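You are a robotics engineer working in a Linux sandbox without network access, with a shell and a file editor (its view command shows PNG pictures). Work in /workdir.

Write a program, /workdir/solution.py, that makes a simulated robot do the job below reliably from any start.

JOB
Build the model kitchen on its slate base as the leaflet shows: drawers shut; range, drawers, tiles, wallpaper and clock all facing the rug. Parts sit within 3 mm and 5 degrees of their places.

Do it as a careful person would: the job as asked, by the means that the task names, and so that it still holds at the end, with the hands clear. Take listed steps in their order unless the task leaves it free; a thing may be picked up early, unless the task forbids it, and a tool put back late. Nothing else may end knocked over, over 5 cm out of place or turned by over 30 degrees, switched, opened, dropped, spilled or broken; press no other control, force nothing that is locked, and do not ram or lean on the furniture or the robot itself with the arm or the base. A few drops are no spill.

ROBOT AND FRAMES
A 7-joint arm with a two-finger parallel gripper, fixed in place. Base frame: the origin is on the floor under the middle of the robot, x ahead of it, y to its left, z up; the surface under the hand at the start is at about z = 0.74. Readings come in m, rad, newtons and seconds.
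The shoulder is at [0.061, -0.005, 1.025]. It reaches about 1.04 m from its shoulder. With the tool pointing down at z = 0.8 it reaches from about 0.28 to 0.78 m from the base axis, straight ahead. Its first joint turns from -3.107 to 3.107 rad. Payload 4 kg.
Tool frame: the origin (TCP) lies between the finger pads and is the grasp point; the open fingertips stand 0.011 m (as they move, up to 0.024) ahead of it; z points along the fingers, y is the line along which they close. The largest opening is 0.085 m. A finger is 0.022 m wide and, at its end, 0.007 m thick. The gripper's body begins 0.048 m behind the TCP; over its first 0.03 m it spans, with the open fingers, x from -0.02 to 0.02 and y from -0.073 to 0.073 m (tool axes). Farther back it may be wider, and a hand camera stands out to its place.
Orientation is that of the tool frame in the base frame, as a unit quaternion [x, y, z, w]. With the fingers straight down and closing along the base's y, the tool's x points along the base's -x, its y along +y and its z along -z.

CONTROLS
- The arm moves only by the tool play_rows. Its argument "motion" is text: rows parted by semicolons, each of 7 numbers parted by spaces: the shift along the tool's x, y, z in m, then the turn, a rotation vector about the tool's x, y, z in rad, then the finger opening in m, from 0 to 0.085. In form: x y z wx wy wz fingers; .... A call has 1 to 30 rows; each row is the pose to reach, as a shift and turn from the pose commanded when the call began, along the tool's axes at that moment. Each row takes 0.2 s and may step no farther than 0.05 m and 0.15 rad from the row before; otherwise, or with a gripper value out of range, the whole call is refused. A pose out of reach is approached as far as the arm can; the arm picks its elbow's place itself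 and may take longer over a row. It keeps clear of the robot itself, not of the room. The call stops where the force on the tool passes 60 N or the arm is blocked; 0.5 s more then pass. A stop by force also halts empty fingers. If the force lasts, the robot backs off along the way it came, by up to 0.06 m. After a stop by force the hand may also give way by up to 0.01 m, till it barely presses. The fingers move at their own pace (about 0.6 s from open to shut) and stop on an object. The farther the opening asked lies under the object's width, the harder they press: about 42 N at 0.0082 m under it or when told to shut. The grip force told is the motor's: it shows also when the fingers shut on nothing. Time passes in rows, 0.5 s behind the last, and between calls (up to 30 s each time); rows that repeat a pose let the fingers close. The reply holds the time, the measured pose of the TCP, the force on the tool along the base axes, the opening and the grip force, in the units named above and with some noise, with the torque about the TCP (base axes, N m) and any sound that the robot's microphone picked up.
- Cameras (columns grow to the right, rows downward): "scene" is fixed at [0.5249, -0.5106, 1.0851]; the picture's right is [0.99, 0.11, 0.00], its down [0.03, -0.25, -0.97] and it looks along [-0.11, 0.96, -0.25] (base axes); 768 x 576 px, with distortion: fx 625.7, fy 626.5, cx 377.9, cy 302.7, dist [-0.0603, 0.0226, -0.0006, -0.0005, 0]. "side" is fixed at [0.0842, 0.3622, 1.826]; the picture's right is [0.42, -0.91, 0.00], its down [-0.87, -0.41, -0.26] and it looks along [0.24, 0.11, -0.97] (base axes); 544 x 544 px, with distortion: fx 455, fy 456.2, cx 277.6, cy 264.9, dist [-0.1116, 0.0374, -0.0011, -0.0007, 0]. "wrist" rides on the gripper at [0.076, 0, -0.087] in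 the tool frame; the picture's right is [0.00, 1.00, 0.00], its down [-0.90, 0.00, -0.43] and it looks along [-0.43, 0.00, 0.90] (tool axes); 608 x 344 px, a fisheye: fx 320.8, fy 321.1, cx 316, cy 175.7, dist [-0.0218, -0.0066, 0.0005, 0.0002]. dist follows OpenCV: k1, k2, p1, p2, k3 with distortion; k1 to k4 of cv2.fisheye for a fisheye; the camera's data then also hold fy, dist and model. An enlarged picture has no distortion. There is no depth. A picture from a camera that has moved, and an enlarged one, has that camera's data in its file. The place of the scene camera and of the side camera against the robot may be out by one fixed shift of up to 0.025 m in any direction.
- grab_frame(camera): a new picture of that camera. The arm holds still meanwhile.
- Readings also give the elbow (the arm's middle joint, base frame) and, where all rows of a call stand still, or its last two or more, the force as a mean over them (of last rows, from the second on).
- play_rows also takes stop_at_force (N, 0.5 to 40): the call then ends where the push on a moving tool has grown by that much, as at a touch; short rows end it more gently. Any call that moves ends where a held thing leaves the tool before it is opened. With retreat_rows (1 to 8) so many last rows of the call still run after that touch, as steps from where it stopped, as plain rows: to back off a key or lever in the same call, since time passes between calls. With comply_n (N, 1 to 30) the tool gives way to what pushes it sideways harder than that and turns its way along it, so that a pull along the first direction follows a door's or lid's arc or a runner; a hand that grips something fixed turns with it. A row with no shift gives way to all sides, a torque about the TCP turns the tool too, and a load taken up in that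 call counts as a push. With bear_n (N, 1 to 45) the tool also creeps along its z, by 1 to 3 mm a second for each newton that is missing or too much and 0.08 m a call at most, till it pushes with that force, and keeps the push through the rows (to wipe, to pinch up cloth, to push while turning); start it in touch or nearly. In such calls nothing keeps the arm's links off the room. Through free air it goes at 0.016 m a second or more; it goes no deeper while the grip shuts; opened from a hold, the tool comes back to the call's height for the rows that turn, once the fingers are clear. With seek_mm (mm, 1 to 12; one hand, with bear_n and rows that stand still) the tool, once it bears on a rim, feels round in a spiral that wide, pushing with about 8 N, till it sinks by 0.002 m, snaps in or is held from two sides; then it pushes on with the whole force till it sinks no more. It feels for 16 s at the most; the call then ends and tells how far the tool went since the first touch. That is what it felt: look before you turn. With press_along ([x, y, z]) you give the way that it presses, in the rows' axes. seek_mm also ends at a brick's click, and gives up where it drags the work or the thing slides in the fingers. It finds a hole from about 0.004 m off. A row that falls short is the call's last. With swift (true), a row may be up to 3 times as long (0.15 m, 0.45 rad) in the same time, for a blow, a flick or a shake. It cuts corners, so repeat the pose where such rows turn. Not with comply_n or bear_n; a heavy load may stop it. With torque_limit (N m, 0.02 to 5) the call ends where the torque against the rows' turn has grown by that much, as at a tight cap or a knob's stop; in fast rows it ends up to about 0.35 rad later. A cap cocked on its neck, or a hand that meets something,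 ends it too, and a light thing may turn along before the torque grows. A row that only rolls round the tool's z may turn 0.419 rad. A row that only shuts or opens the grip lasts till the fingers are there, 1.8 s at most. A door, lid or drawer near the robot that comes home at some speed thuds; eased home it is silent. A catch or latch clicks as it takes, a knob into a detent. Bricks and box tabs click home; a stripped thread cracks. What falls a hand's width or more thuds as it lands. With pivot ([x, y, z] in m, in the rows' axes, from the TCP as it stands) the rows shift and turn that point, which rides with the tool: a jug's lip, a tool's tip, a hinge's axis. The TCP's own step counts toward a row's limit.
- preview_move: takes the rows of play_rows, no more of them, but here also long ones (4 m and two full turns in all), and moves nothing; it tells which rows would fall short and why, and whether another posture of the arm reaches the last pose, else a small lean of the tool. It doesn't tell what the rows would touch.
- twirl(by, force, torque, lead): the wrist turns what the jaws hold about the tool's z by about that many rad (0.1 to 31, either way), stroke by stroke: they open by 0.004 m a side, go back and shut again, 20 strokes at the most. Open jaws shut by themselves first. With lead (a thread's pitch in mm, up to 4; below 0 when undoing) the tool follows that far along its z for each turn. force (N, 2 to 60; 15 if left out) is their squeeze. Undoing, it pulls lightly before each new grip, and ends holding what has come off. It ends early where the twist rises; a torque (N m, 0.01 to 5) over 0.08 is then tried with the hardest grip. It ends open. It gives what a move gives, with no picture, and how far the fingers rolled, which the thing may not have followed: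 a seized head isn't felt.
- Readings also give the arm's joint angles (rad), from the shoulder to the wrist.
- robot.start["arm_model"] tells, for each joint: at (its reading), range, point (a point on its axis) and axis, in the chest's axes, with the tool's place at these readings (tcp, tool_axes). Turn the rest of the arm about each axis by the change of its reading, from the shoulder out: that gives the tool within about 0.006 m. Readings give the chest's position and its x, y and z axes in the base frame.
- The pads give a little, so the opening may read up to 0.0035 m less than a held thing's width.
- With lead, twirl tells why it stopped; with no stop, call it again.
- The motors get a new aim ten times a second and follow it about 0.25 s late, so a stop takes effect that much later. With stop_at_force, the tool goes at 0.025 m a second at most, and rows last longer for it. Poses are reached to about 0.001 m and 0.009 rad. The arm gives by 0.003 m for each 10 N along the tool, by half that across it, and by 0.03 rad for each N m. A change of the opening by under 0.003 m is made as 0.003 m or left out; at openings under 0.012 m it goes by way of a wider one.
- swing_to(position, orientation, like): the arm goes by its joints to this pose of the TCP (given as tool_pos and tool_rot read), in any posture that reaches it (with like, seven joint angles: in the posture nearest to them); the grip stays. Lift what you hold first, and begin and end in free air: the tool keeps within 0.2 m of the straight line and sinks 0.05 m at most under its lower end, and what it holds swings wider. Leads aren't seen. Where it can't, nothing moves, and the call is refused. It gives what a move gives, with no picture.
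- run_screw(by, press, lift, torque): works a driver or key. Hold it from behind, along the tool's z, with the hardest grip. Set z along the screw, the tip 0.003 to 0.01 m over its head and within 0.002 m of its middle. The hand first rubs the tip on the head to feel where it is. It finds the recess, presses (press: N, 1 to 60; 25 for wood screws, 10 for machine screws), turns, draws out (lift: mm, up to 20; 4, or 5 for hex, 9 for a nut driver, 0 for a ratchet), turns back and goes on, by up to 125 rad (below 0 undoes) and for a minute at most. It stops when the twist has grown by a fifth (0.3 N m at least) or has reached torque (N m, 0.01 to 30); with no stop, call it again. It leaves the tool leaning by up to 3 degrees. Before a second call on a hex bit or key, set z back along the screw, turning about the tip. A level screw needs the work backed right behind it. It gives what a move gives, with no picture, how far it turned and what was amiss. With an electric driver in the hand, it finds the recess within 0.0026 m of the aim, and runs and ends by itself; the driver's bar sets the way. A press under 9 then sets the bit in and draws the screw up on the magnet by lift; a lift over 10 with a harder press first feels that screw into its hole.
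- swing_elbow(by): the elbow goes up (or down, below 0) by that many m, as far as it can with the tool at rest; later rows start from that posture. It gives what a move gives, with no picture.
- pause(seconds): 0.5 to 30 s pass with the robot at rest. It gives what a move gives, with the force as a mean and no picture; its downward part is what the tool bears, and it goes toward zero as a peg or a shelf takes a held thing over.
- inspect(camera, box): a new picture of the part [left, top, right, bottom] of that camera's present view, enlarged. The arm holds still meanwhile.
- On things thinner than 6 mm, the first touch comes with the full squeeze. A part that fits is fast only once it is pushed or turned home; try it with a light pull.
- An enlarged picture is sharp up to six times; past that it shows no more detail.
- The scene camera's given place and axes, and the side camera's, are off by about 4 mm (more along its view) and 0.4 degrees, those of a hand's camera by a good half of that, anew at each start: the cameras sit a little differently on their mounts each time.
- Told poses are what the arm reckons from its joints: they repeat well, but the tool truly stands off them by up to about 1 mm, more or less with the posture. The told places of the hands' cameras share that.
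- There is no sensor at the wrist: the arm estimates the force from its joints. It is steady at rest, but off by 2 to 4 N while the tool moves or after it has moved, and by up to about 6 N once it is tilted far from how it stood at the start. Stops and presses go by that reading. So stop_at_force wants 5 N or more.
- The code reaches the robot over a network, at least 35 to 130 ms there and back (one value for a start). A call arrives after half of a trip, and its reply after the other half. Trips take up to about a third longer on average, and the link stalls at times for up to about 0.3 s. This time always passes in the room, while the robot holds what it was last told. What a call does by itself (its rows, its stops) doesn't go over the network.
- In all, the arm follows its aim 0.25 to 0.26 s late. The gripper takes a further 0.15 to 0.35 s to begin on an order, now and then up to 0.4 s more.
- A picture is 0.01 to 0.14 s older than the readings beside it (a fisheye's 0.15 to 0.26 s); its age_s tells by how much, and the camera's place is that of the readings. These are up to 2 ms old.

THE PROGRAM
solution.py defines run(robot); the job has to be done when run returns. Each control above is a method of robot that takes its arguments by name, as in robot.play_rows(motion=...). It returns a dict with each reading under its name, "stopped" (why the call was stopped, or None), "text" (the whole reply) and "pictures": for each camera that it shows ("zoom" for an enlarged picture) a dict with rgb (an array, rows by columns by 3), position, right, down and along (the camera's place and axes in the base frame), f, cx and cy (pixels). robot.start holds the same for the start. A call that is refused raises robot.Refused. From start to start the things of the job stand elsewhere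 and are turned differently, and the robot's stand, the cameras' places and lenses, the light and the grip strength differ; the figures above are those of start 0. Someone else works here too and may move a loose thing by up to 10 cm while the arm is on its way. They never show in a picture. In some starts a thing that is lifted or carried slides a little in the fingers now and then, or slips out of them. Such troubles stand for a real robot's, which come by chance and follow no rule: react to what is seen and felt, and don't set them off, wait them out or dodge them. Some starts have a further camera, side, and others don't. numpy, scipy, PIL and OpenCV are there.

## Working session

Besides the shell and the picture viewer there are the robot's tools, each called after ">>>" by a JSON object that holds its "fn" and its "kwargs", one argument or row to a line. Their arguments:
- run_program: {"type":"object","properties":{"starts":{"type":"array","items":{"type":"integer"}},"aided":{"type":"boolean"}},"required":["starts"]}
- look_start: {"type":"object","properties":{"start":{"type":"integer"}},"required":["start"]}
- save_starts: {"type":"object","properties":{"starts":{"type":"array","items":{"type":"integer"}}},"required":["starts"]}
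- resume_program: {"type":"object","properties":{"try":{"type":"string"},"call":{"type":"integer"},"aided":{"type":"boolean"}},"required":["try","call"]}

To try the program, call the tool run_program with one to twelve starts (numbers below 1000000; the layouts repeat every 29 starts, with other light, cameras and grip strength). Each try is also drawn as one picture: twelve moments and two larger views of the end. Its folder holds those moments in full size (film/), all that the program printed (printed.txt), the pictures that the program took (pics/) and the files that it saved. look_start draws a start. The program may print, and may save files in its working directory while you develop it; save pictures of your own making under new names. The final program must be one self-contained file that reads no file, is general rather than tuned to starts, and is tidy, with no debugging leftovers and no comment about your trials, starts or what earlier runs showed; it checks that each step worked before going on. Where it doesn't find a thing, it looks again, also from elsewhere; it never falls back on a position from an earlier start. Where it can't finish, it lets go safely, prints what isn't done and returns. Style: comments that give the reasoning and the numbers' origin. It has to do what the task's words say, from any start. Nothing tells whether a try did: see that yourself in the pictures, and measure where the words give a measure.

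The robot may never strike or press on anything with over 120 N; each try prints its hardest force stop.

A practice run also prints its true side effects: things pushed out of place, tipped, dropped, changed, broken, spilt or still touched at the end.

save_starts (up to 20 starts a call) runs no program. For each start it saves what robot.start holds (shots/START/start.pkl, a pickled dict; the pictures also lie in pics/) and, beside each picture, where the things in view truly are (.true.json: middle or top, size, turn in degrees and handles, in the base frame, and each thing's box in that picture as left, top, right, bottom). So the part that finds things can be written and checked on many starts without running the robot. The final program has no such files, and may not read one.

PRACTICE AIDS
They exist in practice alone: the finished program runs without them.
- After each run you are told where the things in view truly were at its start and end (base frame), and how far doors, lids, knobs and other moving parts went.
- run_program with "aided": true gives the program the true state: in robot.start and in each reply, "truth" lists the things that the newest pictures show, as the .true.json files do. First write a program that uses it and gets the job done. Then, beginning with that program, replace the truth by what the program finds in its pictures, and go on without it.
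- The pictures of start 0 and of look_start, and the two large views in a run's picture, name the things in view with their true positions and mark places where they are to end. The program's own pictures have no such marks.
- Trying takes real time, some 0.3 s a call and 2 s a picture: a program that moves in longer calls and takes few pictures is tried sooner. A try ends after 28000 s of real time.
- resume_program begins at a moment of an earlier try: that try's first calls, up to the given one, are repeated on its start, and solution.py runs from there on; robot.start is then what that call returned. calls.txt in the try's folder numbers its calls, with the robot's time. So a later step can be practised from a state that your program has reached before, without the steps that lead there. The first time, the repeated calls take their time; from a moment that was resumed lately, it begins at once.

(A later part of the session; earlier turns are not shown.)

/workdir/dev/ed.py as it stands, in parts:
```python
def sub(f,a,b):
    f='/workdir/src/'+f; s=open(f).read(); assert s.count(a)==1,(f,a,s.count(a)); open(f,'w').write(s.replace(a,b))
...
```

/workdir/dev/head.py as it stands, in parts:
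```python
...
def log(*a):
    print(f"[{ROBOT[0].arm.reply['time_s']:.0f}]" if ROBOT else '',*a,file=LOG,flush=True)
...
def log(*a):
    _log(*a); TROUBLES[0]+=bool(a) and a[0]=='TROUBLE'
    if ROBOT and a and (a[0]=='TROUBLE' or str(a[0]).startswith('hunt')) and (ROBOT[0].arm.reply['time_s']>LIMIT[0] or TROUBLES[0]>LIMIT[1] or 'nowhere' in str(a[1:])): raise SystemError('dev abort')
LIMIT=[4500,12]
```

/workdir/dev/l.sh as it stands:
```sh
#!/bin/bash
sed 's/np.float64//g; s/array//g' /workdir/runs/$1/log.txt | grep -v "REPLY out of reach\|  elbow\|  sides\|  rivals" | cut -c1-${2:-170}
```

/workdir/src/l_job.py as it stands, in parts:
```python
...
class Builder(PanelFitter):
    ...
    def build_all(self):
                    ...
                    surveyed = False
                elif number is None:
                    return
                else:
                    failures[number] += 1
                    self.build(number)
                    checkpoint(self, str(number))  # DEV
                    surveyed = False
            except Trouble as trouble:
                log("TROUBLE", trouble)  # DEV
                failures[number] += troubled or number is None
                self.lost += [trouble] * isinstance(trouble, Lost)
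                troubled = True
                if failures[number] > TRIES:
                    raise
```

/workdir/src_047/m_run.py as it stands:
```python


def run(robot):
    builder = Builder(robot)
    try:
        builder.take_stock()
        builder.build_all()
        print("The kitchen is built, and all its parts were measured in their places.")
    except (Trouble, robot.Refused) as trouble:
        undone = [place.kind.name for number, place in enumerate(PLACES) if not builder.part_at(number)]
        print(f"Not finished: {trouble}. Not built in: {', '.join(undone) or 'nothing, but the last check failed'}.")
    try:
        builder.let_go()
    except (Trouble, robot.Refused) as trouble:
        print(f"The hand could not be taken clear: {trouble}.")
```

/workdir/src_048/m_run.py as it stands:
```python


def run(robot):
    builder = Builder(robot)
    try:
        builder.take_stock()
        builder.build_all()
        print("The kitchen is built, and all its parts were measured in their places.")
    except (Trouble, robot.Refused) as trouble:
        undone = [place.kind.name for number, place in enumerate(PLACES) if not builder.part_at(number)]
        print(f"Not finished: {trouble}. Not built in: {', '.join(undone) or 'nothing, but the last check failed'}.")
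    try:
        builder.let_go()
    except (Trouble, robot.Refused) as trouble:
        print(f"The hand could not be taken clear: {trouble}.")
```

```bash
cd /workdir; dev/l.sh 049_start25 100 | awk '/full rack/{p=1} /COMPARE/{exit} p' | tail -22; dev/l.sh 048_start10 150 | grep -v "  fit#\|model#\|audit \|low way\|held#\|marks\|inside\|pushed" | awk '/DROPPED/{p=1} /=== 8/{p=0} p' | head -70
```

```text
[208] carcass 0.77 -> carcass 0.77 [-192.01  -16.46]
[208] mantel 0.82 -> mantel 0.82 [ 49.88 178.88]
[208] drawer 0.81 -> drawer 0.81 [  18.79 -133.13]
[208] drawer 0.78 -> drawer 0.78 [ 291.5 -133.4]
[208] drawer 0.77 -> drawer 0.77 [341.55  66.49]
[208] drawer 0.76 -> drawer 0.76 [320.84 152.74]
[235] drawer 0.65 -> drawer 0.82 [214.46  -6.16]
[245] drawer 0.60 -> drawer 0.76 [367.99 -34.01]
[245] worktop 0.71 -> worktop 0.71 [-185.81 -120.31]
[245] worktop 0.70 -> worktop 0.70 [-367.02  -86.61]
[245] scone board 0.88 -> scone board 0.88 [125.13 125.29]
[258] vase 0.55 -> vase 0.78 [188.31 -99.95]
[272] plant 0.49 -> nut 0.69 [-540.29  -10.2 ]
[278] plant 0.44 -> nut 0.66 [-478.48  -10.25]
[286] plant 0.41 -> nut 0.72 [-540.44  -70.28]
[294] plant 0.41 -> nut 0.69 [-478.15  -69.95]
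[303] plant 0.37 -> plant 0.41 [-534.18  161.2 ]
[322] clock 0.49 -> clock 0.70 [ 127.84 -115.18]
[332] hotplate lid 0.67 -> hotplate lid 0.79 [-101.15 -144.34]
[341] hotplate lid 0.63 -> hotplate lid 0.80 [-386.76   64.07]
[469] hinge 0.57 -> hinge 0.57 [-476.57   95.96]
[492] plant 0.50 -> plant 0.62 [297.84 -22.3 ]
[529] DROPPED drawer at [-22.21 -16.44  89.71]
[617] hunt#48 drawer 0.80 -> 0.73 [-24.95 -23.37   8.6 ] up [ 0. -0.  1.]
[617] === 2 drawer
[661] plan drawer 1.05 [  0.   -21.5   21.97] [ 0.  0. -1.] 0.0746 0.0666
[674]   gripped 54.9 54.6 39.9 [-1.7   0.13 -1.07]
[677]   REPLY stopped in row 4 the held thing left the tool; the commanded pose is now the measured one
[677]   short stopped in row 4: the held thing left the tool; the commanded pose is now the measured one [0.02 0.03] [-0.7 -0.5 -1. ]
[678] STOP [0.445, 0.436, 0.358, 1.984, -0.206, 0.754, 0.082] [ 0.24  0.43  0.    1.97  0.    0.74 -0.21] [ 0.24  0.39  0.87 -0.    0.   -0.21] ((0.02
[678] TROUBLE the arm stopped (stopped in row 4: the held thing left the tool; the commanded pose is now the measured one)
[679] DROPPED drawer at [-38.6  -27.31  89.79]
[742] hunt#61 drawer 0.50 -> 0.26 [-49.36  16.6   92.7 ] up [ 0.09 -0.94  0.32]
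[792] hunt#64 drawer 0.43 -> 0.39 [ -64.81 -139.77  -11.95] up [-0.15 -0.06 -0.99]
[904]   doubt 0.50
[904] hunt#67 drawer 0.41 -> 0.41 [-101.15   15.14   60.  ] up [-0.   -0.07 -1.  ]
[926] hunt#73 drawer 0.41 -> 0.30 [-37.76  39.83  35.58] up [ 0.18 -0.98  0.01]
[968] hunt#76 drawer 0.37 -> 0.35 [38.55 33.34 22.77] up [-0.   -1.    0.05]
[1132] hunt#88 drawer 0.46 -> 0.31 [ 90.02 108.28   9.88] up [-0.   -1.   -0.04]
[1192] hunt#91 drawer 0.43 -> 0.25 [ -57.96 -185.29    5.51] up [ 0.06 -1.   -0.06]
[1273] hunt#94 drawer 0.41 -> 0.74 [ -64.98 -143.67  -13.4 ] up [-0.  0.  1.]
[1273] === 2 drawer
[1341] plan drawer 0.61 [  0.   -21.5   21.97] [ 0.  0. -1.] 0.0746 0.0666
[1352]   gripped 54.9 54.6 31.4 [-1.72 -0.64 -0.51]
[1394] BUILT 2 drawer [-0.35 -0.2   0.  ] -0.0
[1394] CHECKPOINT 2 688
[1394] === 3 drawer
[1422] plan drawer 0.69 [  0.   -23.3   22.85] [ 0.   -0.09 -1.  ] 0.0746 0.0666
[1433]   gripped 54.9 54.6 39.5 [-0.45 -0.05 -1.66]
[1476] BUILT 3 drawer [-0.38 -0.09  0.  ] -0.2
[1476] CHECKPOINT 3 756
[1476] === 4 drawer
[1497] plan drawer 0.82 [  0.   -21.5   21.97] [ 0.  0. -1.] 0.0746 0.0666
[1508]   gripped 54.9 54.6 39.1 [-0.35 -0.9  -0.91]
[1547] BUILT 4 drawer [-0.44 -0.32  0.  ] -0.0
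[1547] CHECKPOINT 4 823
[1547] === 5 drawer
[1558]   rival 0.00 0.87 [-0.33  0.59  0.  ]
[1570]   rival 0.00 0.54 [ 2.37 -0.19  0.  ]
[1570] TROUBLE no way to take the drawer
[1584] === 5 drawer
[1590]   rival 0.00 0.59 [ 2.37 -0.02 -0.  ]
[1590]   rival 0.38 0.49 [ 0.76 -0.   -0.  ]
[1590]   rival 0.60 0.80 [ 1.34  0.06 -0.  ]
[1602]   rival 0.00 0.32 [3.73 0.19 0.  ]
[1602] TROUBLE no way to take the drawer
[1614] === 5 drawer
[1622]   rival 0.00 0.44 [-0.03 -3.58  0.  ]
[1633] TROUBLE no way to take the drawer
[1770] === 5 drawer
[1786]   rival 0.00 0.45 [2.19 0.23 0.  ]
[1796]   rival 0.00 0.65 [ 0.05 -0.52 -0.  ]
[1796]   rival 0.40 0.54 [-1.89  0.01 -0.  ]
[1796]   rival 0.45 0.64 [-0.38 -0.16 -0.  ]
[1796] TROUBLE no way to take the drawer
[1809] === 5 drawer
[1816]   rival 0.00 0.42 [ 2.07 -0.02 -0.  ]
[1816]   rival 0.32 0.45 [ 0.09 -0.    0.  ]
[1816] TROUBLE the drawer has been moved
[1917] drawer 0.48 -> drawer 0.58 [  -0.88 -104.46]
[1917] === 5 drawer
[1962] plan drawer 0.94 [  0.   -19.7   22.85] [ 0.    0.09 -1.  ] 0.0746 0.0666
[1975]   gripped 54.9 54.6 38.7 [-1.53  0.87 -0.83]
[2017] BUILT 5 drawer [-0.09  0.2   0.  ] 0.1
[2017] CHECKPOINT 5 1088
[2017] === 6 drawer
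[2037]   rival 0.29 0.37 [ 4.87 -0.74 -0.  ]
[2037] TROUBLE the drawer has been moved
[2166] hunt#210 drawer 0.59 -> 0.79 [   0.54 -102.2    -2.09] up [0.38 0.05 0.92]
[2166] === 6 drawer
[2214] stage drawer 0.72 [-0.5   0.   -0.87] 0 [0.38 0.05 0.92] [0. 0. 1.]
[2230]   gripped 46.9 47.0 39.1 [-1.49 -0.83 -1.26]
```

```bash
cd /workdir; cat > /tmp/e11.py <<'EOF'
exec(open('/workdir/dev/ed.py').read())
sub('l_job.py','''            except Trouble as trouble:
                log("TROUBLE", trouble)  # DEV
''','''            except Exception as trouble:  # a refused call, or a fit that breaks down on a poor picture, is met in the same way
                log("TROUBLE", trouble)  # DEV
                log("BUG", traceback.format_exc()) if not isinstance(trouble, Trouble) else None  # DEV
''')
sub('m_run.py','''    except (Trouble, robot.Refused) as trouble:
        undone''','''    except Exception as trouble:  # whatever it is, the hand still has to let go
        undone''')
EOF
python3 /tmp/e11.py; sed -i 's/raise SystemError/raise KeyboardInterrupt/; s/^LIMIT=.*/LIMIT=[5000,14]/' dev/head.py; sed -i '0,/except Exception/s//except BaseException/' dev/sol_std.py; cp dev/sol_std.py solution.py; cat dev/r.sh
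```

```text
#!/bin/bash
# short report of runs NNN
for d in /workdir/runs/$1_*; do echo "--- $(basename $d): $(grep -c BUILT $d/log.txt) built; $(grep COMPARE $d/log.txt | cut -d' ' -f2-)"; grep -E "TROUBLE|DROPPED|UNFOLD|Error|Trouble:|stage|hunt|GAVEUP|nudge|AUDIT|DONE|swing|straighten|adopted|group|missing \['" $d/log.txt | grep -v "injected\|raise \|log(" | sed 's/np.float64//g; s/array//g; s/the arm stopped (stopped in row [0-9]*: the held thing left.*/SLIP/; s/  */ /g' | cut -c1-${2:-130}; done
```

>>> {"fn": "run_program", "kwargs": {
  "starts": [25,51,55,45,47,57,34,38,41,42]
}}

```text
start 25: the program ran to its end; ended at 2620 s after 1907 calls; force stops 0; side effects: none; picture: runs/050_start25/film.png
truly, at the start (base frame, m): model range middle [0.32, 0.603, 0.778], turned -41.0 degrees; model hotplate lid middle [0.258, 0.373, 0.746], turned -128.0 degrees; model hotplate lid middle [0.204, 0.722, 0.746], turned 31.0 degrees; model scone board middle [0.609, 0.403, 0.749], turned -174.0 degrees; model unit carcass middle [0.223, 0.58, 0.776], turned -52.0 degrees; model worktop middle [0.111, 0.601, 0.744], turned -116.0 degrees; model drawer middle [0.351, 0.296, 0.749], turned 40.0 degrees; model drawer middle [0.543, 0.103, 0.749], turned -136.0 degrees; model drawer middle [0.72, 0.209, 0.749], turned 40.0 degrees; model unit carcass middle [0.284, 0.527, 0.776], turned -47.0 degrees; model worktop middle [0.215, 0.45, 0.744], turned -143.0 degrees; model drawer middle [0.668, 0.119, 0.749], turned -88.0 degrees; model drawer middle [0.766, 0.284, 0.749], turned -142.0 degrees; model drawer middle [0.579, 0.247, 0.749], turned -85.0 degrees; model tile panel middle [0.346, 0.691, 0.81], turned -39.0 degrees; model wallpaper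 wall middle [0.374, 0.726, 0.843], turned -39.0 degrees
truly, at the end (base frame, m): model range middle [0.441, 0.413, 0.8], turned -45.0 degrees; model hotplate lid middle [0.445, 0.408, 0.84], turned -98.0 degrees; model hotplate lid middle [0.474, 0.381, 0.84], turned 76.0 degrees; model scone board middle [0.411, 0.443, 0.843], turned -84.0 degrees; model unit carcass middle [0.374, 0.483, 0.798], turned -45.0 degrees; model worktop middle [0.509, 0.344, 0.835], turned 135.0 degrees; model drawer middle [0.509, 0.343, 0.78], turned -45.0 degrees; model drawer middle [0.371, 0.48, 0.799], turned -45.0 degrees; model drawer middle [0.371, 0.48, 0.819], turned -45.0 degrees; model unit carcass middle [0.511, 0.346, 0.798], turned -45.0 degrees; model worktop middle [0.372, 0.482, 0.835], turned 135.0 degrees; model drawer middle [0.509, 0.343, 0.799], turned -45.0 degrees; model drawer middle [0.508, 0.343, 0.819], turned -45.0 degrees; model drawer middle [0.371, 0.48, 0.78], turned -45.0 degrees; model tile panel middle [0.462, 0.434, 0.81], turned -45.0 degrees; model wallpaper wall middle [0.477, 0.448, 0.843], turned -45.0 degrees

start 51: the program ran to its end; ended at 1480 s after 977 calls; force stops 0; side effects: none; picture: runs/050_start51/film.png
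truly, at the start (base frame, m): model range middle [0.13, 0.694, 0.778], turned -49.0 degrees; model hotplate lid middle [0.059, 0.789, 0.746], turned -74.0 degrees; model hotplate lid middle [-0.006, 0.752, 0.746], turned -54.0 degrees; model scone board middle [0.289, 0.286, 0.749], turned 85.0 degrees; model unit carcass middle [0.064, 0.65, 0.776], turned -141.0 degrees; model worktop middle [0.09, 0.485, 0.744], turned 155.0 degrees; model drawer middle [0.447, 0.188, 0.749], turned 122.0 degrees; model drawer middle [0.194, 0.371, 0.749], turned -83.0 degrees; model drawer middle [0.665, 0.286, 0.749], turned -21.0 degrees; model unit carcass middle [0.11, 0.579, 0.776], turned -38.0 degrees; model worktop middle [-0.046, 0.622, 0.744], turned -30.0 degrees; model drawer middle [0.56, 0.225, 0.749], turned -43.0 degrees; model drawer middle [0.398, 0.262, 0.749], turned 52.0 degrees; model drawer middle [0.479, 0.37, 0.749], turned -17.0 degrees; model tile panel middle [0.215, 0.765, 0.81], turned -42.0 degrees; model wallpaper wall middle [0.245, 0.798, 0.843], turned -42.0 degrees
truly, at the end (base frame, m): model range middle [0.13, 0.694, 0.778], turned -49.0 degrees; model hotplate lid middle [0.059, 0.789, 0.746], turned -74.0 degrees; model hotplate lid middle [-0.006, 0.752, 0.746], turned -54.0 degrees; model scone board middle [0.289, 0.286, 0.749], turned 85.0 degrees; model unit carcass middle [0.355, 0.42, 0.798], turned -48.0 degrees; model worktop middle [0.09, 0.485, 0.744], turned 155.0 degrees; model drawer middle [0.443, 0.21, 0.749], turned -61.0 degrees; model drawer middle [0.223, 0.561, 0.819], turned -48.0 degrees; model drawer middle [0.352, 0.418, 0.78], turned -48.0 degrees; model unit carcass middle [0.226, 0.564, 0.798], turned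 -48.0 degrees; model worktop middle [-0.046, 0.622, 0.744], turned -30.0 degrees; model drawer middle [0.223, 0.561, 0.78], turned -48.0 degrees; model drawer middle [0.524, 0.21, 0.763], turned -66.0 degrees; model drawer middle [0.223, 0.561, 0.799], turned -48.0 degrees; model tile panel middle [0.215, 0.765, 0.81], turned -42.0 degrees; model wallpaper wall middle [0.245, 0.798, 0.843], turned -42.0 degrees

start 55: the program ran to its end; ended at 2489 s after 1782 calls; force stops 0; side effects: none; picture: runs/050_start55/film.png
truly, at the start (base frame, m): model range middle [0.269, 0.573, 0.778], turned -45.0 degrees; model hotplate lid middle [0.478, 0.71, 0.746], turned -55.0 degrees; model hotplate lid middle [0.204, 0.399, 0.746], turned 175.0 degrees; model scone board middle [0.77, 0.199, 0.749], turned -114.0 degrees; model unit carcass middle [0.185, 0.565, 0.776], turned -45.0 degrees; model worktop middle [0.104, 0.54, 0.744], turned -25.0 degrees; model drawer middle [0.355, 0.217, 0.749], turned 55.0 degrees; model drawer middle [0.446, 0.142, 0.749], turned -8.0 degrees; model drawer middle [0.569, 0.275, 0.749], turned -165.0 degrees; model unit carcass middle [0.271, 0.296, 0.776], turned -99.0 degrees; model worktop middle [0.241, 0.499, 0.744], turned -37.0 degrees; model drawer middle [0.692, 0.172, 0.749], turned 111.0 degrees; model drawer middle [0.581, 0.15, 0.749], turned 37.0 degrees; model drawer middle [0.694, 0.289, 0.749], turned 10.0 degrees; model tile panel middle [0.268, 0.679, 0.81], turned -41.0 degrees; model wallpaper wall middle [0.298, 0.712, 0.843], turned -41.0 degrees
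truly, at the end (base frame, m): model range middle [0.406, 0.378, 0.8], turned -45.0 degrees; model hotplate lid middle [0.438, 0.346, 0.84], turned -146.0 degrees; model hotplate lid middle [0.411, 0.373, 0.84], turned -170.0 degrees; model scone board middle [0.377, 0.407, 0.843], turned -144.0 degrees; model unit carcass middle [0.339, 0.448, 0.798], turned -45.0 degrees; model worktop middle [0.337, 0.446, 0.835], turned -45.0 degrees; model drawer middle [0.336, 0.445, 0.819], turned -45.0 degrees; model drawer middle [0.336, 0.445, 0.799], turned -45.0 degrees; model drawer middle [0.473, 0.307, 0.799], turned -45.0 degrees; model unit carcass middle [0.476, 0.31, 0.798], turned -45.0 degrees; model worktop middle [0.475, 0.308, 0.835], turned -45.0 degrees; model drawer middle [0.473, 0.308, 0.819], turned -45.0 degrees; model drawer middle [0.336, 0.445, 0.78], turned -45.0 degrees; model drawer middle [0.474, 0.307, 0.78], turned -45.0 degrees; model tile panel middle [0.428, 0.398, 0.81], turned -45.0 degrees; model wallpaper wall middle [0.441, 0.413, 0.843], turned -45.0 degrees

start 45: the program ran to its end; ended at 2560 s after 1791 calls; force stops 0; side effects: none; picture: runs/050_start45/film.png
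truly, at the start (base frame, m): model range middle [0.234, 0.692, 0.778], turned -44.0 degrees; model hotplate lid middle [-0.014, 0.677, 0.746], turned -121.0 degrees; model hotplate lid middle [0.113, 0.742, 0.746], turned -94.0 degrees; model scone board middle [0.663, 0.209, 0.749], turned -62.0 degrees; model unit carcass middle [0.187, 0.601, 0.776], turned -53.0 degrees; model worktop middle [0.044, 0.614, 0.744], turned 88.0 degrees; model drawer middle [0.471, 0.304, 0.749], turned 145.0 degrees; model drawer middle [0.33, 0.312, 0.749], turned -177.0 degrees; model drawer middle [0.544, 0.389, 0.749], turned 83.0 degrees; model unit carcass middle [0.24, 0.402, 0.776], turned 56.0 degrees; model worktop middle [0.181, 0.463, 0.744], turned -143.0 degrees; model drawer middle [0.55, 0.122, 0.749], turned 167.0 degrees; model drawer middle [0.512, 0.213, 0.749], turned 23.0 degrees; model drawer middle [0.687, 0.347, 0.749], turned -64.0 degrees; model tile panel middle [0.241, 0.786, 0.81], turned -41.0 degrees; model wallpaper wall middle [0.271, 0.819, 0.843], turned -41.0 degrees
truly, at the end (base frame, m): model range middle [0.371, 0.484, 0.8], turned -45.0 degrees; model hotplate lid middle [0.375, 0.479, 0.84], turned -122.0 degrees; model hotplate lid middle [0.403, 0.451, 0.84], turned -65.0 degrees; model scone board middle [0.341, 0.514, 0.843], turned 42.0 degrees; model unit carcass middle [0.303, 0.554, 0.798], turned -45.0 degrees; model worktop middle [0.302, 0.552, 0.835], turned -46.0 degrees; model drawer middle [0.438, 0.414, 0.819], turned -45.0 degrees; model drawer middle [0.437, 0.413, 0.78], turned -45.0 degrees; model drawer middle [0.438, 0.414, 0.799], turned -45.0 degrees; model unit carcass middle [0.441, 0.416, 0.798],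 turned -45.0 degrees; model worktop middle [0.44, 0.416, 0.835], turned 135.0 degrees; model drawer middle [0.301, 0.55, 0.819], turned -45.0 degrees; model drawer middle [0.301, 0.551, 0.799], turned -45.0 degrees; model drawer middle [0.301, 0.551, 0.78], turned -45.0 degrees; model tile panel middle [0.392, 0.504, 0.81], turned -45.0 degrees; model wallpaper wall middle [0.407, 0.519, 0.843], turned -45.0 degrees

start 47: the program ran to its end; ended at 2342 s after 1575 calls; force stops 0; side effects: none; picture: runs/050_start47/film.png
truly, at the start (base frame, m): model range middle [0.201, 0.646, 0.778], turned -69.0 degrees; model hotplate lid middle [0.127, 0.727, 0.746], turned -146.0 degrees; model hotplate lid middle [0.037, 0.493, 0.746], turned 121.0 degrees; model scone board middle [0.6, 0.328, 0.749], turned -129.0 degrees; model unit carcass middle [0.109, 0.591, 0.776], turned -148.0 degrees; model worktop middle [0.013, 0.646, 0.744], turned -12.0 degrees; model drawer middle [0.289, 0.271, 0.749], turned -57.0 degrees; model drawer middle [0.497, 0.209, 0.749], turned -74.0 degrees; model drawer middle [0.53, 0.105, 0.749], turned -76.0 degrees; model unit carcass middle [0.115, 0.469, 0.776], turned -74.0 degrees; model worktop middle [0.201, 0.376, 0.744], turned -176.0 degrees; model drawer middle [0.403, 0.242, 0.749], turned 142.0 degrees; model drawer middle [0.518, 0.35, 0.749], turned 72.0 degrees; model drawer middle [0.586, 0.4, 0.749], turned -143.0 degrees; model tile panel middle [0.265, 0.747, 0.81], turned -52.0 degrees; model wallpaper wall middle [0.3, 0.775, 0.843], turned -52.0 degrees
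truly, at the end (base frame, m): model range middle [0.335, 0.448, 0.8], turned -46.0 degrees; model hotplate lid middle [0.367, 0.416, 0.84], turned -116.0 degrees; model hotplate lid middle [0.339, 0.443, 0.84], turned 121.0 degrees; model scone board middle [0.305, 0.478, 0.843], turned -39.0 degrees; model unit carcass middle [0.405, 0.38, 0.798], turned -45.0 degrees; model worktop middle [0.267, 0.517, 0.835], turned -45.0 degrees; model drawer middle [0.266, 0.515, 0.819], turned -45.0 degrees; model drawer middle [0.265, 0.516, 0.799], turned -45.0 degrees; model drawer middle [0.266, 0.515, 0.78], turned -45.0 degrees; model unit carcass middle [0.268, 0.518, 0.798], turned -45.0 degrees; model worktop middle [0.403, 0.379, 0.835], turned 135.0 degrees; model drawer middle [0.401, 0.377, 0.78], turned -45.0 degrees; model drawer middle [0.402, 0.377, 0.799], turned -45.0 degrees; model drawer middle [0.402, 0.377, 0.819], turned -45.0 degrees; model tile panel middle [0.357, 0.469, 0.81], turned -45.0 degrees; model wallpaper wall middle [0.301, 0.776, 0.843], turned -52.0 degrees

start 57: the program ran to its end; ended at 2595 s after 1817 calls; force stops 0; side effects: none; picture: runs/050_start57/film.png
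truly, at the start (base frame, m): model range middle [0.264, 0.696, 0.778], turned -47.0 degrees; model hotplate lid middle [0.05, 0.755, 0.746], turned 148.0 degrees; model hotplate lid middle [0.17, 0.461, 0.746], turned 108.0 degrees; model scone board middle [0.556, 0.391, 0.749], turned -132.0 degrees; model unit carcass middle [0.208, 0.64, 0.776], turned -44.0 degrees; model worktop middle [0.059, 0.585, 0.744], turned -58.0 degrees; model drawer middle [0.244, 0.403, 0.749], turned -57.0 degrees; model drawer middle [0.35, 0.293, 0.749], turned -40.0 degrees; model drawer middle [0.696, 0.266, 0.749], turned -152.0 degrees; model unit carcass middle [0.182, 0.559, 0.776], turned 159.0 degrees; model worktop middle [0.005, 0.681, 0.744], turned -94.0 degrees; model drawer middle [0.489, 0.206, 0.749], turned -2.0 degrees; model drawer middle [0.623, 0.346, 0.749], turned -24.0 degrees; model drawer middle [0.563, 0.128, 0.749], turned -161.0 degrees; model tile panel middle [0.309, 0.786, 0.81], turned -35.0 degrees; model wallpaper wall middle [0.334, 0.823, 0.843], turned -35.0 degrees
truly, at the end (base frame, m): model range middle [0.371, 0.483, 0.8], turned -45.0 degrees; model hotplate lid middle [0.403, 0.451, 0.84], turned 162.0 degrees; model hotplate lid middle [0.375, 0.478, 0.84], turned 123.0 degrees; model scone board middle [0.341, 0.513, 0.843], turned -73.0 degrees; model unit carcass middle [0.304, 0.553, 0.798], turned -45.0 degrees; model worktop middle [0.302, 0.552, 0.835], turned -45.0 degrees; model drawer middle [0.301, 0.55, 0.799], turned -45.0 degrees; model drawer middle [0.301, 0.551, 0.819], turned -45.0 degrees; model drawer middle [0.437, 0.413, 0.819], turned -45.0 degrees; model unit carcass middle [0.44, 0.416, 0.798],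 turned -45.0 degrees; model worktop middle [0.439, 0.415, 0.835], turned 135.0 degrees; model drawer middle [0.437, 0.413, 0.78], turned -45.0 degrees; model drawer middle [0.301, 0.551, 0.78], turned -45.0 degrees; model drawer middle [0.438, 0.413, 0.799], turned -45.0 degrees; model tile panel middle [0.392, 0.504, 0.81], turned -45.0 degrees; model wallpaper wall middle [0.406, 0.52, 0.843], turned -45.0 degrees

start 34: the program ran to its end; ended at 1472 s after 1079 calls; force stops 0; side effects: none; picture: runs/050_start34/film.png
truly, at the start (base frame, m): model range middle [0.433, 0.762, 0.778], turned -32.0 degrees; model hotplate lid middle [0.075, 0.517, 0.746], turned 118.0 degrees; model hotplate lid middle [0.173, 0.36, 0.746], turned 86.0 degrees; model scone board middle [0.63, 0.273, 0.749], turned -39.0 degrees; model unit carcass middle [0.283, 0.289, 0.776], turned -71.0 degrees; model worktop middle [0.098, 0.6, 0.744], turned -163.0 degrees; model drawer middle [0.557, 0.235, 0.749], turned -174.0 degrees; model drawer middle [0.657, 0.191, 0.749], turned 146.0 degrees; model drawer middle [0.357, 0.211, 0.749], turned 43.0 degrees; model unit carcass middle [0.192, 0.455, 0.776], turned -171.0 degrees; model worktop middle [0.247, 0.568, 0.744], turned 106.0 degrees; model drawer middle [0.476, 0.132, 0.749], turned -27.0 degrees; model drawer middle [0.642, 0.088, 0.749], turned -126.0 degrees; model drawer middle [0.717, 0.143, 0.749], turned -47.0 degrees; model tile panel middle [0.329, 0.622, 0.81], turned -47.0 degrees; model wallpaper wall middle [0.362, 0.653, 0.843], turned -47.0 degrees
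truly, at the end (base frame, m): model range middle [0.186, 0.585, 0.778], turned -147.0 degrees; model hotplate lid middle [0.075, 0.517, 0.746], turned 118.0 degrees; model hotplate lid middle [0.173, 0.36, 0.746], turned 86.0 degrees; model scone board middle [0.63, 0.273, 0.749], turned -39.0 degrees; model unit carcass middle [0.339, 0.447, 0.798], turned -44.0 degrees; model worktop middle [0.474, 0.309, 0.835], turned -45.0 degrees; model drawer middle [0.473, 0.307, 0.78], turned -45.0 degrees; model drawer middle [0.473, 0.308, 0.799], turned -45.0 degrees; model drawer middle [0.337, 0.443, 0.819], turned -44.0 degrees; model unit carcass middle [0.476, 0.31, 0.798], turned -45.0 degrees; model worktop middle [0.337, 0.445, 0.835], turned 136.0 degrees; model drawer middle [0.336, 0.444, 0.799], turned -44.0 degrees; model drawer middle [0.336, 0.444, 0.78], turned -44.0 degrees; model drawer middle [0.473, 0.308, 0.819], turned -45.0 degrees; model tile panel middle [0.329, 0.622, 0.81], turned -47.0 degrees; model wallpaper wall middle [0.362, 0.653, 0.843], turned -47.0 degrees

start 38: the program ran to its end; ended at 2789 s after 1970 calls; force stops 0; side effects: none; picture: runs/050_start38/film.png
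truly, at the start (base frame, m): model range middle [0.362, 0.8, 0.778], turned 171.0 degrees; model hotplate lid middle [0.229, 0.595, 0.746], turned -142.0 degrees; model hotplate lid middle [-0.086, 0.627, 0.746], turned 175.0 degrees; model scone board middle [0.524, 0.291, 0.749], turned 138.0 degrees; model unit carcass middle [0.127, 0.635, 0.776], turned -42.0 degrees; model worktop middle [0.068, 0.728, 0.744], turned -41.0 degrees; model drawer middle [0.505, 0.211, 0.749], turned 142.0 degrees; model drawer middle [0.404, 0.215, 0.749], turned 34.0 degrees; model drawer middle [0.559, 0.406, 0.749], turned 86.0 degrees; model unit carcass middle [0.164, 0.428, 0.776], turned -32.0 degrees; model worktop middle [0.099, 0.502, 0.744], turned -5.0 degrees; model drawer middle [0.222, 0.345, 0.749], turned -119.0 degrees; model drawer middle [0.559, 0.128, 0.749], turned 34.0 degrees; model drawer middle [0.743, 0.328, 0.749], turned 62.0 degrees; model tile panel middle [0.241, 0.717, 0.81], turned -43.0 degrees; model wallpaper wall middle [0.272, 0.749, 0.843], turned -43.0 degrees
truly, at the end (base frame, m): model range middle [0.335, 0.448, 0.8], turned -45.0 degrees; model hotplate lid middle [0.339, 0.444, 0.84], turned -172.0 degrees; model hotplate lid middle [0.367, 0.416, 0.84], turned -73.0 degrees; model scone board middle [0.305, 0.478, 0.843], turned -133.0 degrees; model unit carcass middle [0.405, 0.381, 0.798], turned -45.0 degrees; model worktop middle [0.404, 0.379, 0.835], turned -44.0 degrees; model drawer middle [0.402, 0.378, 0.799], turned -45.0 degrees; model drawer middle [0.265, 0.515, 0.78], turned -45.0 degrees; model drawer middle [0.403, 0.378, 0.78], turned -45.0 degrees; model unit carcass middle [0.268, 0.518, 0.798],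 turned -45.0 degrees; model worktop middle [0.267, 0.517, 0.835], turned -45.0 degrees; model drawer middle [0.266, 0.515, 0.819], turned -45.0 degrees; model drawer middle [0.266, 0.515, 0.799], turned -45.0 degrees; model drawer middle [0.403, 0.378, 0.819], turned -45.0 degrees; model tile panel middle [0.357, 0.469, 0.81], turned -45.0 degrees; model wallpaper wall middle [0.37, 0.484, 0.843], turned -45.0 degrees

start 41: the program ran to its end; ended at 1594 s after 1229 calls; force stops 0; side effects: none; picture: runs/050_start41/film.png
truly, at the start (base frame, m): model range middle [0.254, 0.575, 0.778], turned -51.0 degrees; model hotplate lid middle [0.072, 0.5, 0.746], turned 162.0 degrees; model hotplate lid middle [0.073, 0.624, 0.746], turned -110.0 degrees; model scone board middle [0.516, 0.096, 0.749], turned -21.0 degrees; model unit carcass middle [0.179, 0.543, 0.776], turned -43.0 degrees; model worktop middle [0.147, 0.466, 0.744], turned 20.0 degrees; model drawer middle [0.378, 0.193, 0.749], turned 30.0 degrees; model drawer middle [0.682, 0.108, 0.749], turned -173.0 degrees; model drawer middle [0.837, 0.252, 0.749], turned 102.0 degrees; model unit carcass middle [0.241, 0.485, 0.776], turned -43.0 degrees; model worktop middle [0.206, 0.356, 0.744], turned -15.0 degrees; model drawer middle [0.598, 0.295, 0.749], turned 76.0 degrees; model drawer middle [0.539, 0.176, 0.749], turned -76.0 degrees; model drawer middle [0.567, 0.016, 0.749], turned -162.0 degrees; model tile panel middle [0.284, 0.663, 0.81], turned -38.0 degrees; model wallpaper wall middle [0.312, 0.698, 0.843], turned -38.0 degrees
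truly, at the end (base frame, m): model range middle [0.406, 0.378, 0.8], turned -45.0 degrees; model hotplate lid middle [0.411, 0.373, 0.84], turned 163.0 degrees; model hotplate lid middle [0.437, 0.346, 0.84], turned 130.0 degrees; model scone board middle [0.376, 0.407, 0.843], turned 84.0 degrees; model unit carcass middle [0.476, 0.311, 0.798], turned -45.0 degrees; model worktop middle [0.338, 0.446, 0.835], turned -45.0 degrees; model drawer middle [0.473, 0.308, 0.799], turned -45.0 degrees; model drawer middle [0.336, 0.445, 0.799], turned -45.0 degrees; model drawer middle [0.473, 0.308, 0.819], turned -45.0 degrees; model unit carcass middle [0.339, 0.448, 0.798], turned -45.0 degrees; model worktop middle [0.474, 0.309, 0.835], turned -45.0 degrees; model drawer middle [0.473, 0.307, 0.78], turned -45.0 degrees; model drawer middle [0.336, 0.445, 0.819], turned -45.0 degrees; model drawer middle [0.336, 0.444, 0.78], turned -45.0 degrees; model tile panel middle [0.427, 0.398, 0.81], turned -45.0 degrees; model wallpaper wall middle [0.296, 0.677, 0.843], turned -52.0 degrees

start 42: the program ran to its end; ended at 2744 s after 1910 calls; force stops 0; side effects: none; picture: runs/050_start42/film.png
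truly, at the start (base frame, m): model range middle [0.173, 0.613, 0.778], turned -41.0 degrees; model hotplate lid middle [0.129, 0.744, 0.746], turned -80.0 degrees; model hotplate lid middle [0.155, 0.506, 0.746], turned -175.0 degrees; model scone board middle [0.52, 0.305, 0.749], turned 140.0 degrees; model unit carcass middle [0.039, 0.658, 0.776], turned -35.0 degrees; model worktop middle [0.065, 0.519, 0.744], turned -137.0 degrees; model drawer middle [0.399, 0.186, 0.749], turned 64.0 degrees; model drawer middle [0.321, 0.248, 0.749], turned 46.0 degrees; model drawer middle [0.512, 0.206, 0.749], turned -39.0 degrees; model unit carcass middle [0.387, 0.776, 0.776], turned -44.0 degrees; model worktop middle [0.218, 0.356, 0.744], turned 147.0 degrees; model drawer middle [0.529, 0.085, 0.749], turned 36.0 degrees; model drawer middle [0.645, 0.162, 0.749], turned 50.0 degrees; model drawer middle [0.602, 0.277, 0.749], turned 50.0 degrees; model tile panel middle [0.261, 0.683, 0.81], turned -42.0 degrees; model wallpaper wall middle [0.291, 0.716, 0.843], turned -42.0 degrees
truly, at the end (base frame, m): model range middle [0.37, 0.413, 0.8], turned -45.0 degrees; model hotplate lid middle [0.402, 0.38, 0.84], turned -5.0 degrees; model hotplate lid middle [0.375, 0.408, 0.84], turned -160.0 degrees; model scone board middle [0.341, 0.442, 0.843], turned -101.0 degrees; model unit carcass middle [0.304, 0.483, 0.798], turned -45.0 degrees; model worktop middle [0.302, 0.482, 0.835], turned 135.0 degrees; model drawer middle [0.438, 0.343, 0.799], turned -45.0 degrees; model drawer middle [0.438, 0.343, 0.819], turned -45.0 degrees; model drawer middle [0.301, 0.48, 0.78], turned -45.0 degrees; model unit carcass middle [0.441, 0.346, 0.798], turned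 -45.0 degrees; model worktop middle [0.439, 0.344, 0.835], turned 136.0 degrees; model drawer middle [0.438, 0.343, 0.78], turned -45.0 degrees; model drawer middle [0.301, 0.48, 0.819], turned -45.0 degrees; model drawer middle [0.3, 0.48, 0.799], turned -45.0 degrees; model tile panel middle [0.392, 0.434, 0.81], turned -45.0 degrees; model wallpaper wall middle [0.405, 0.448, 0.843], turned -45.0 degrees
```

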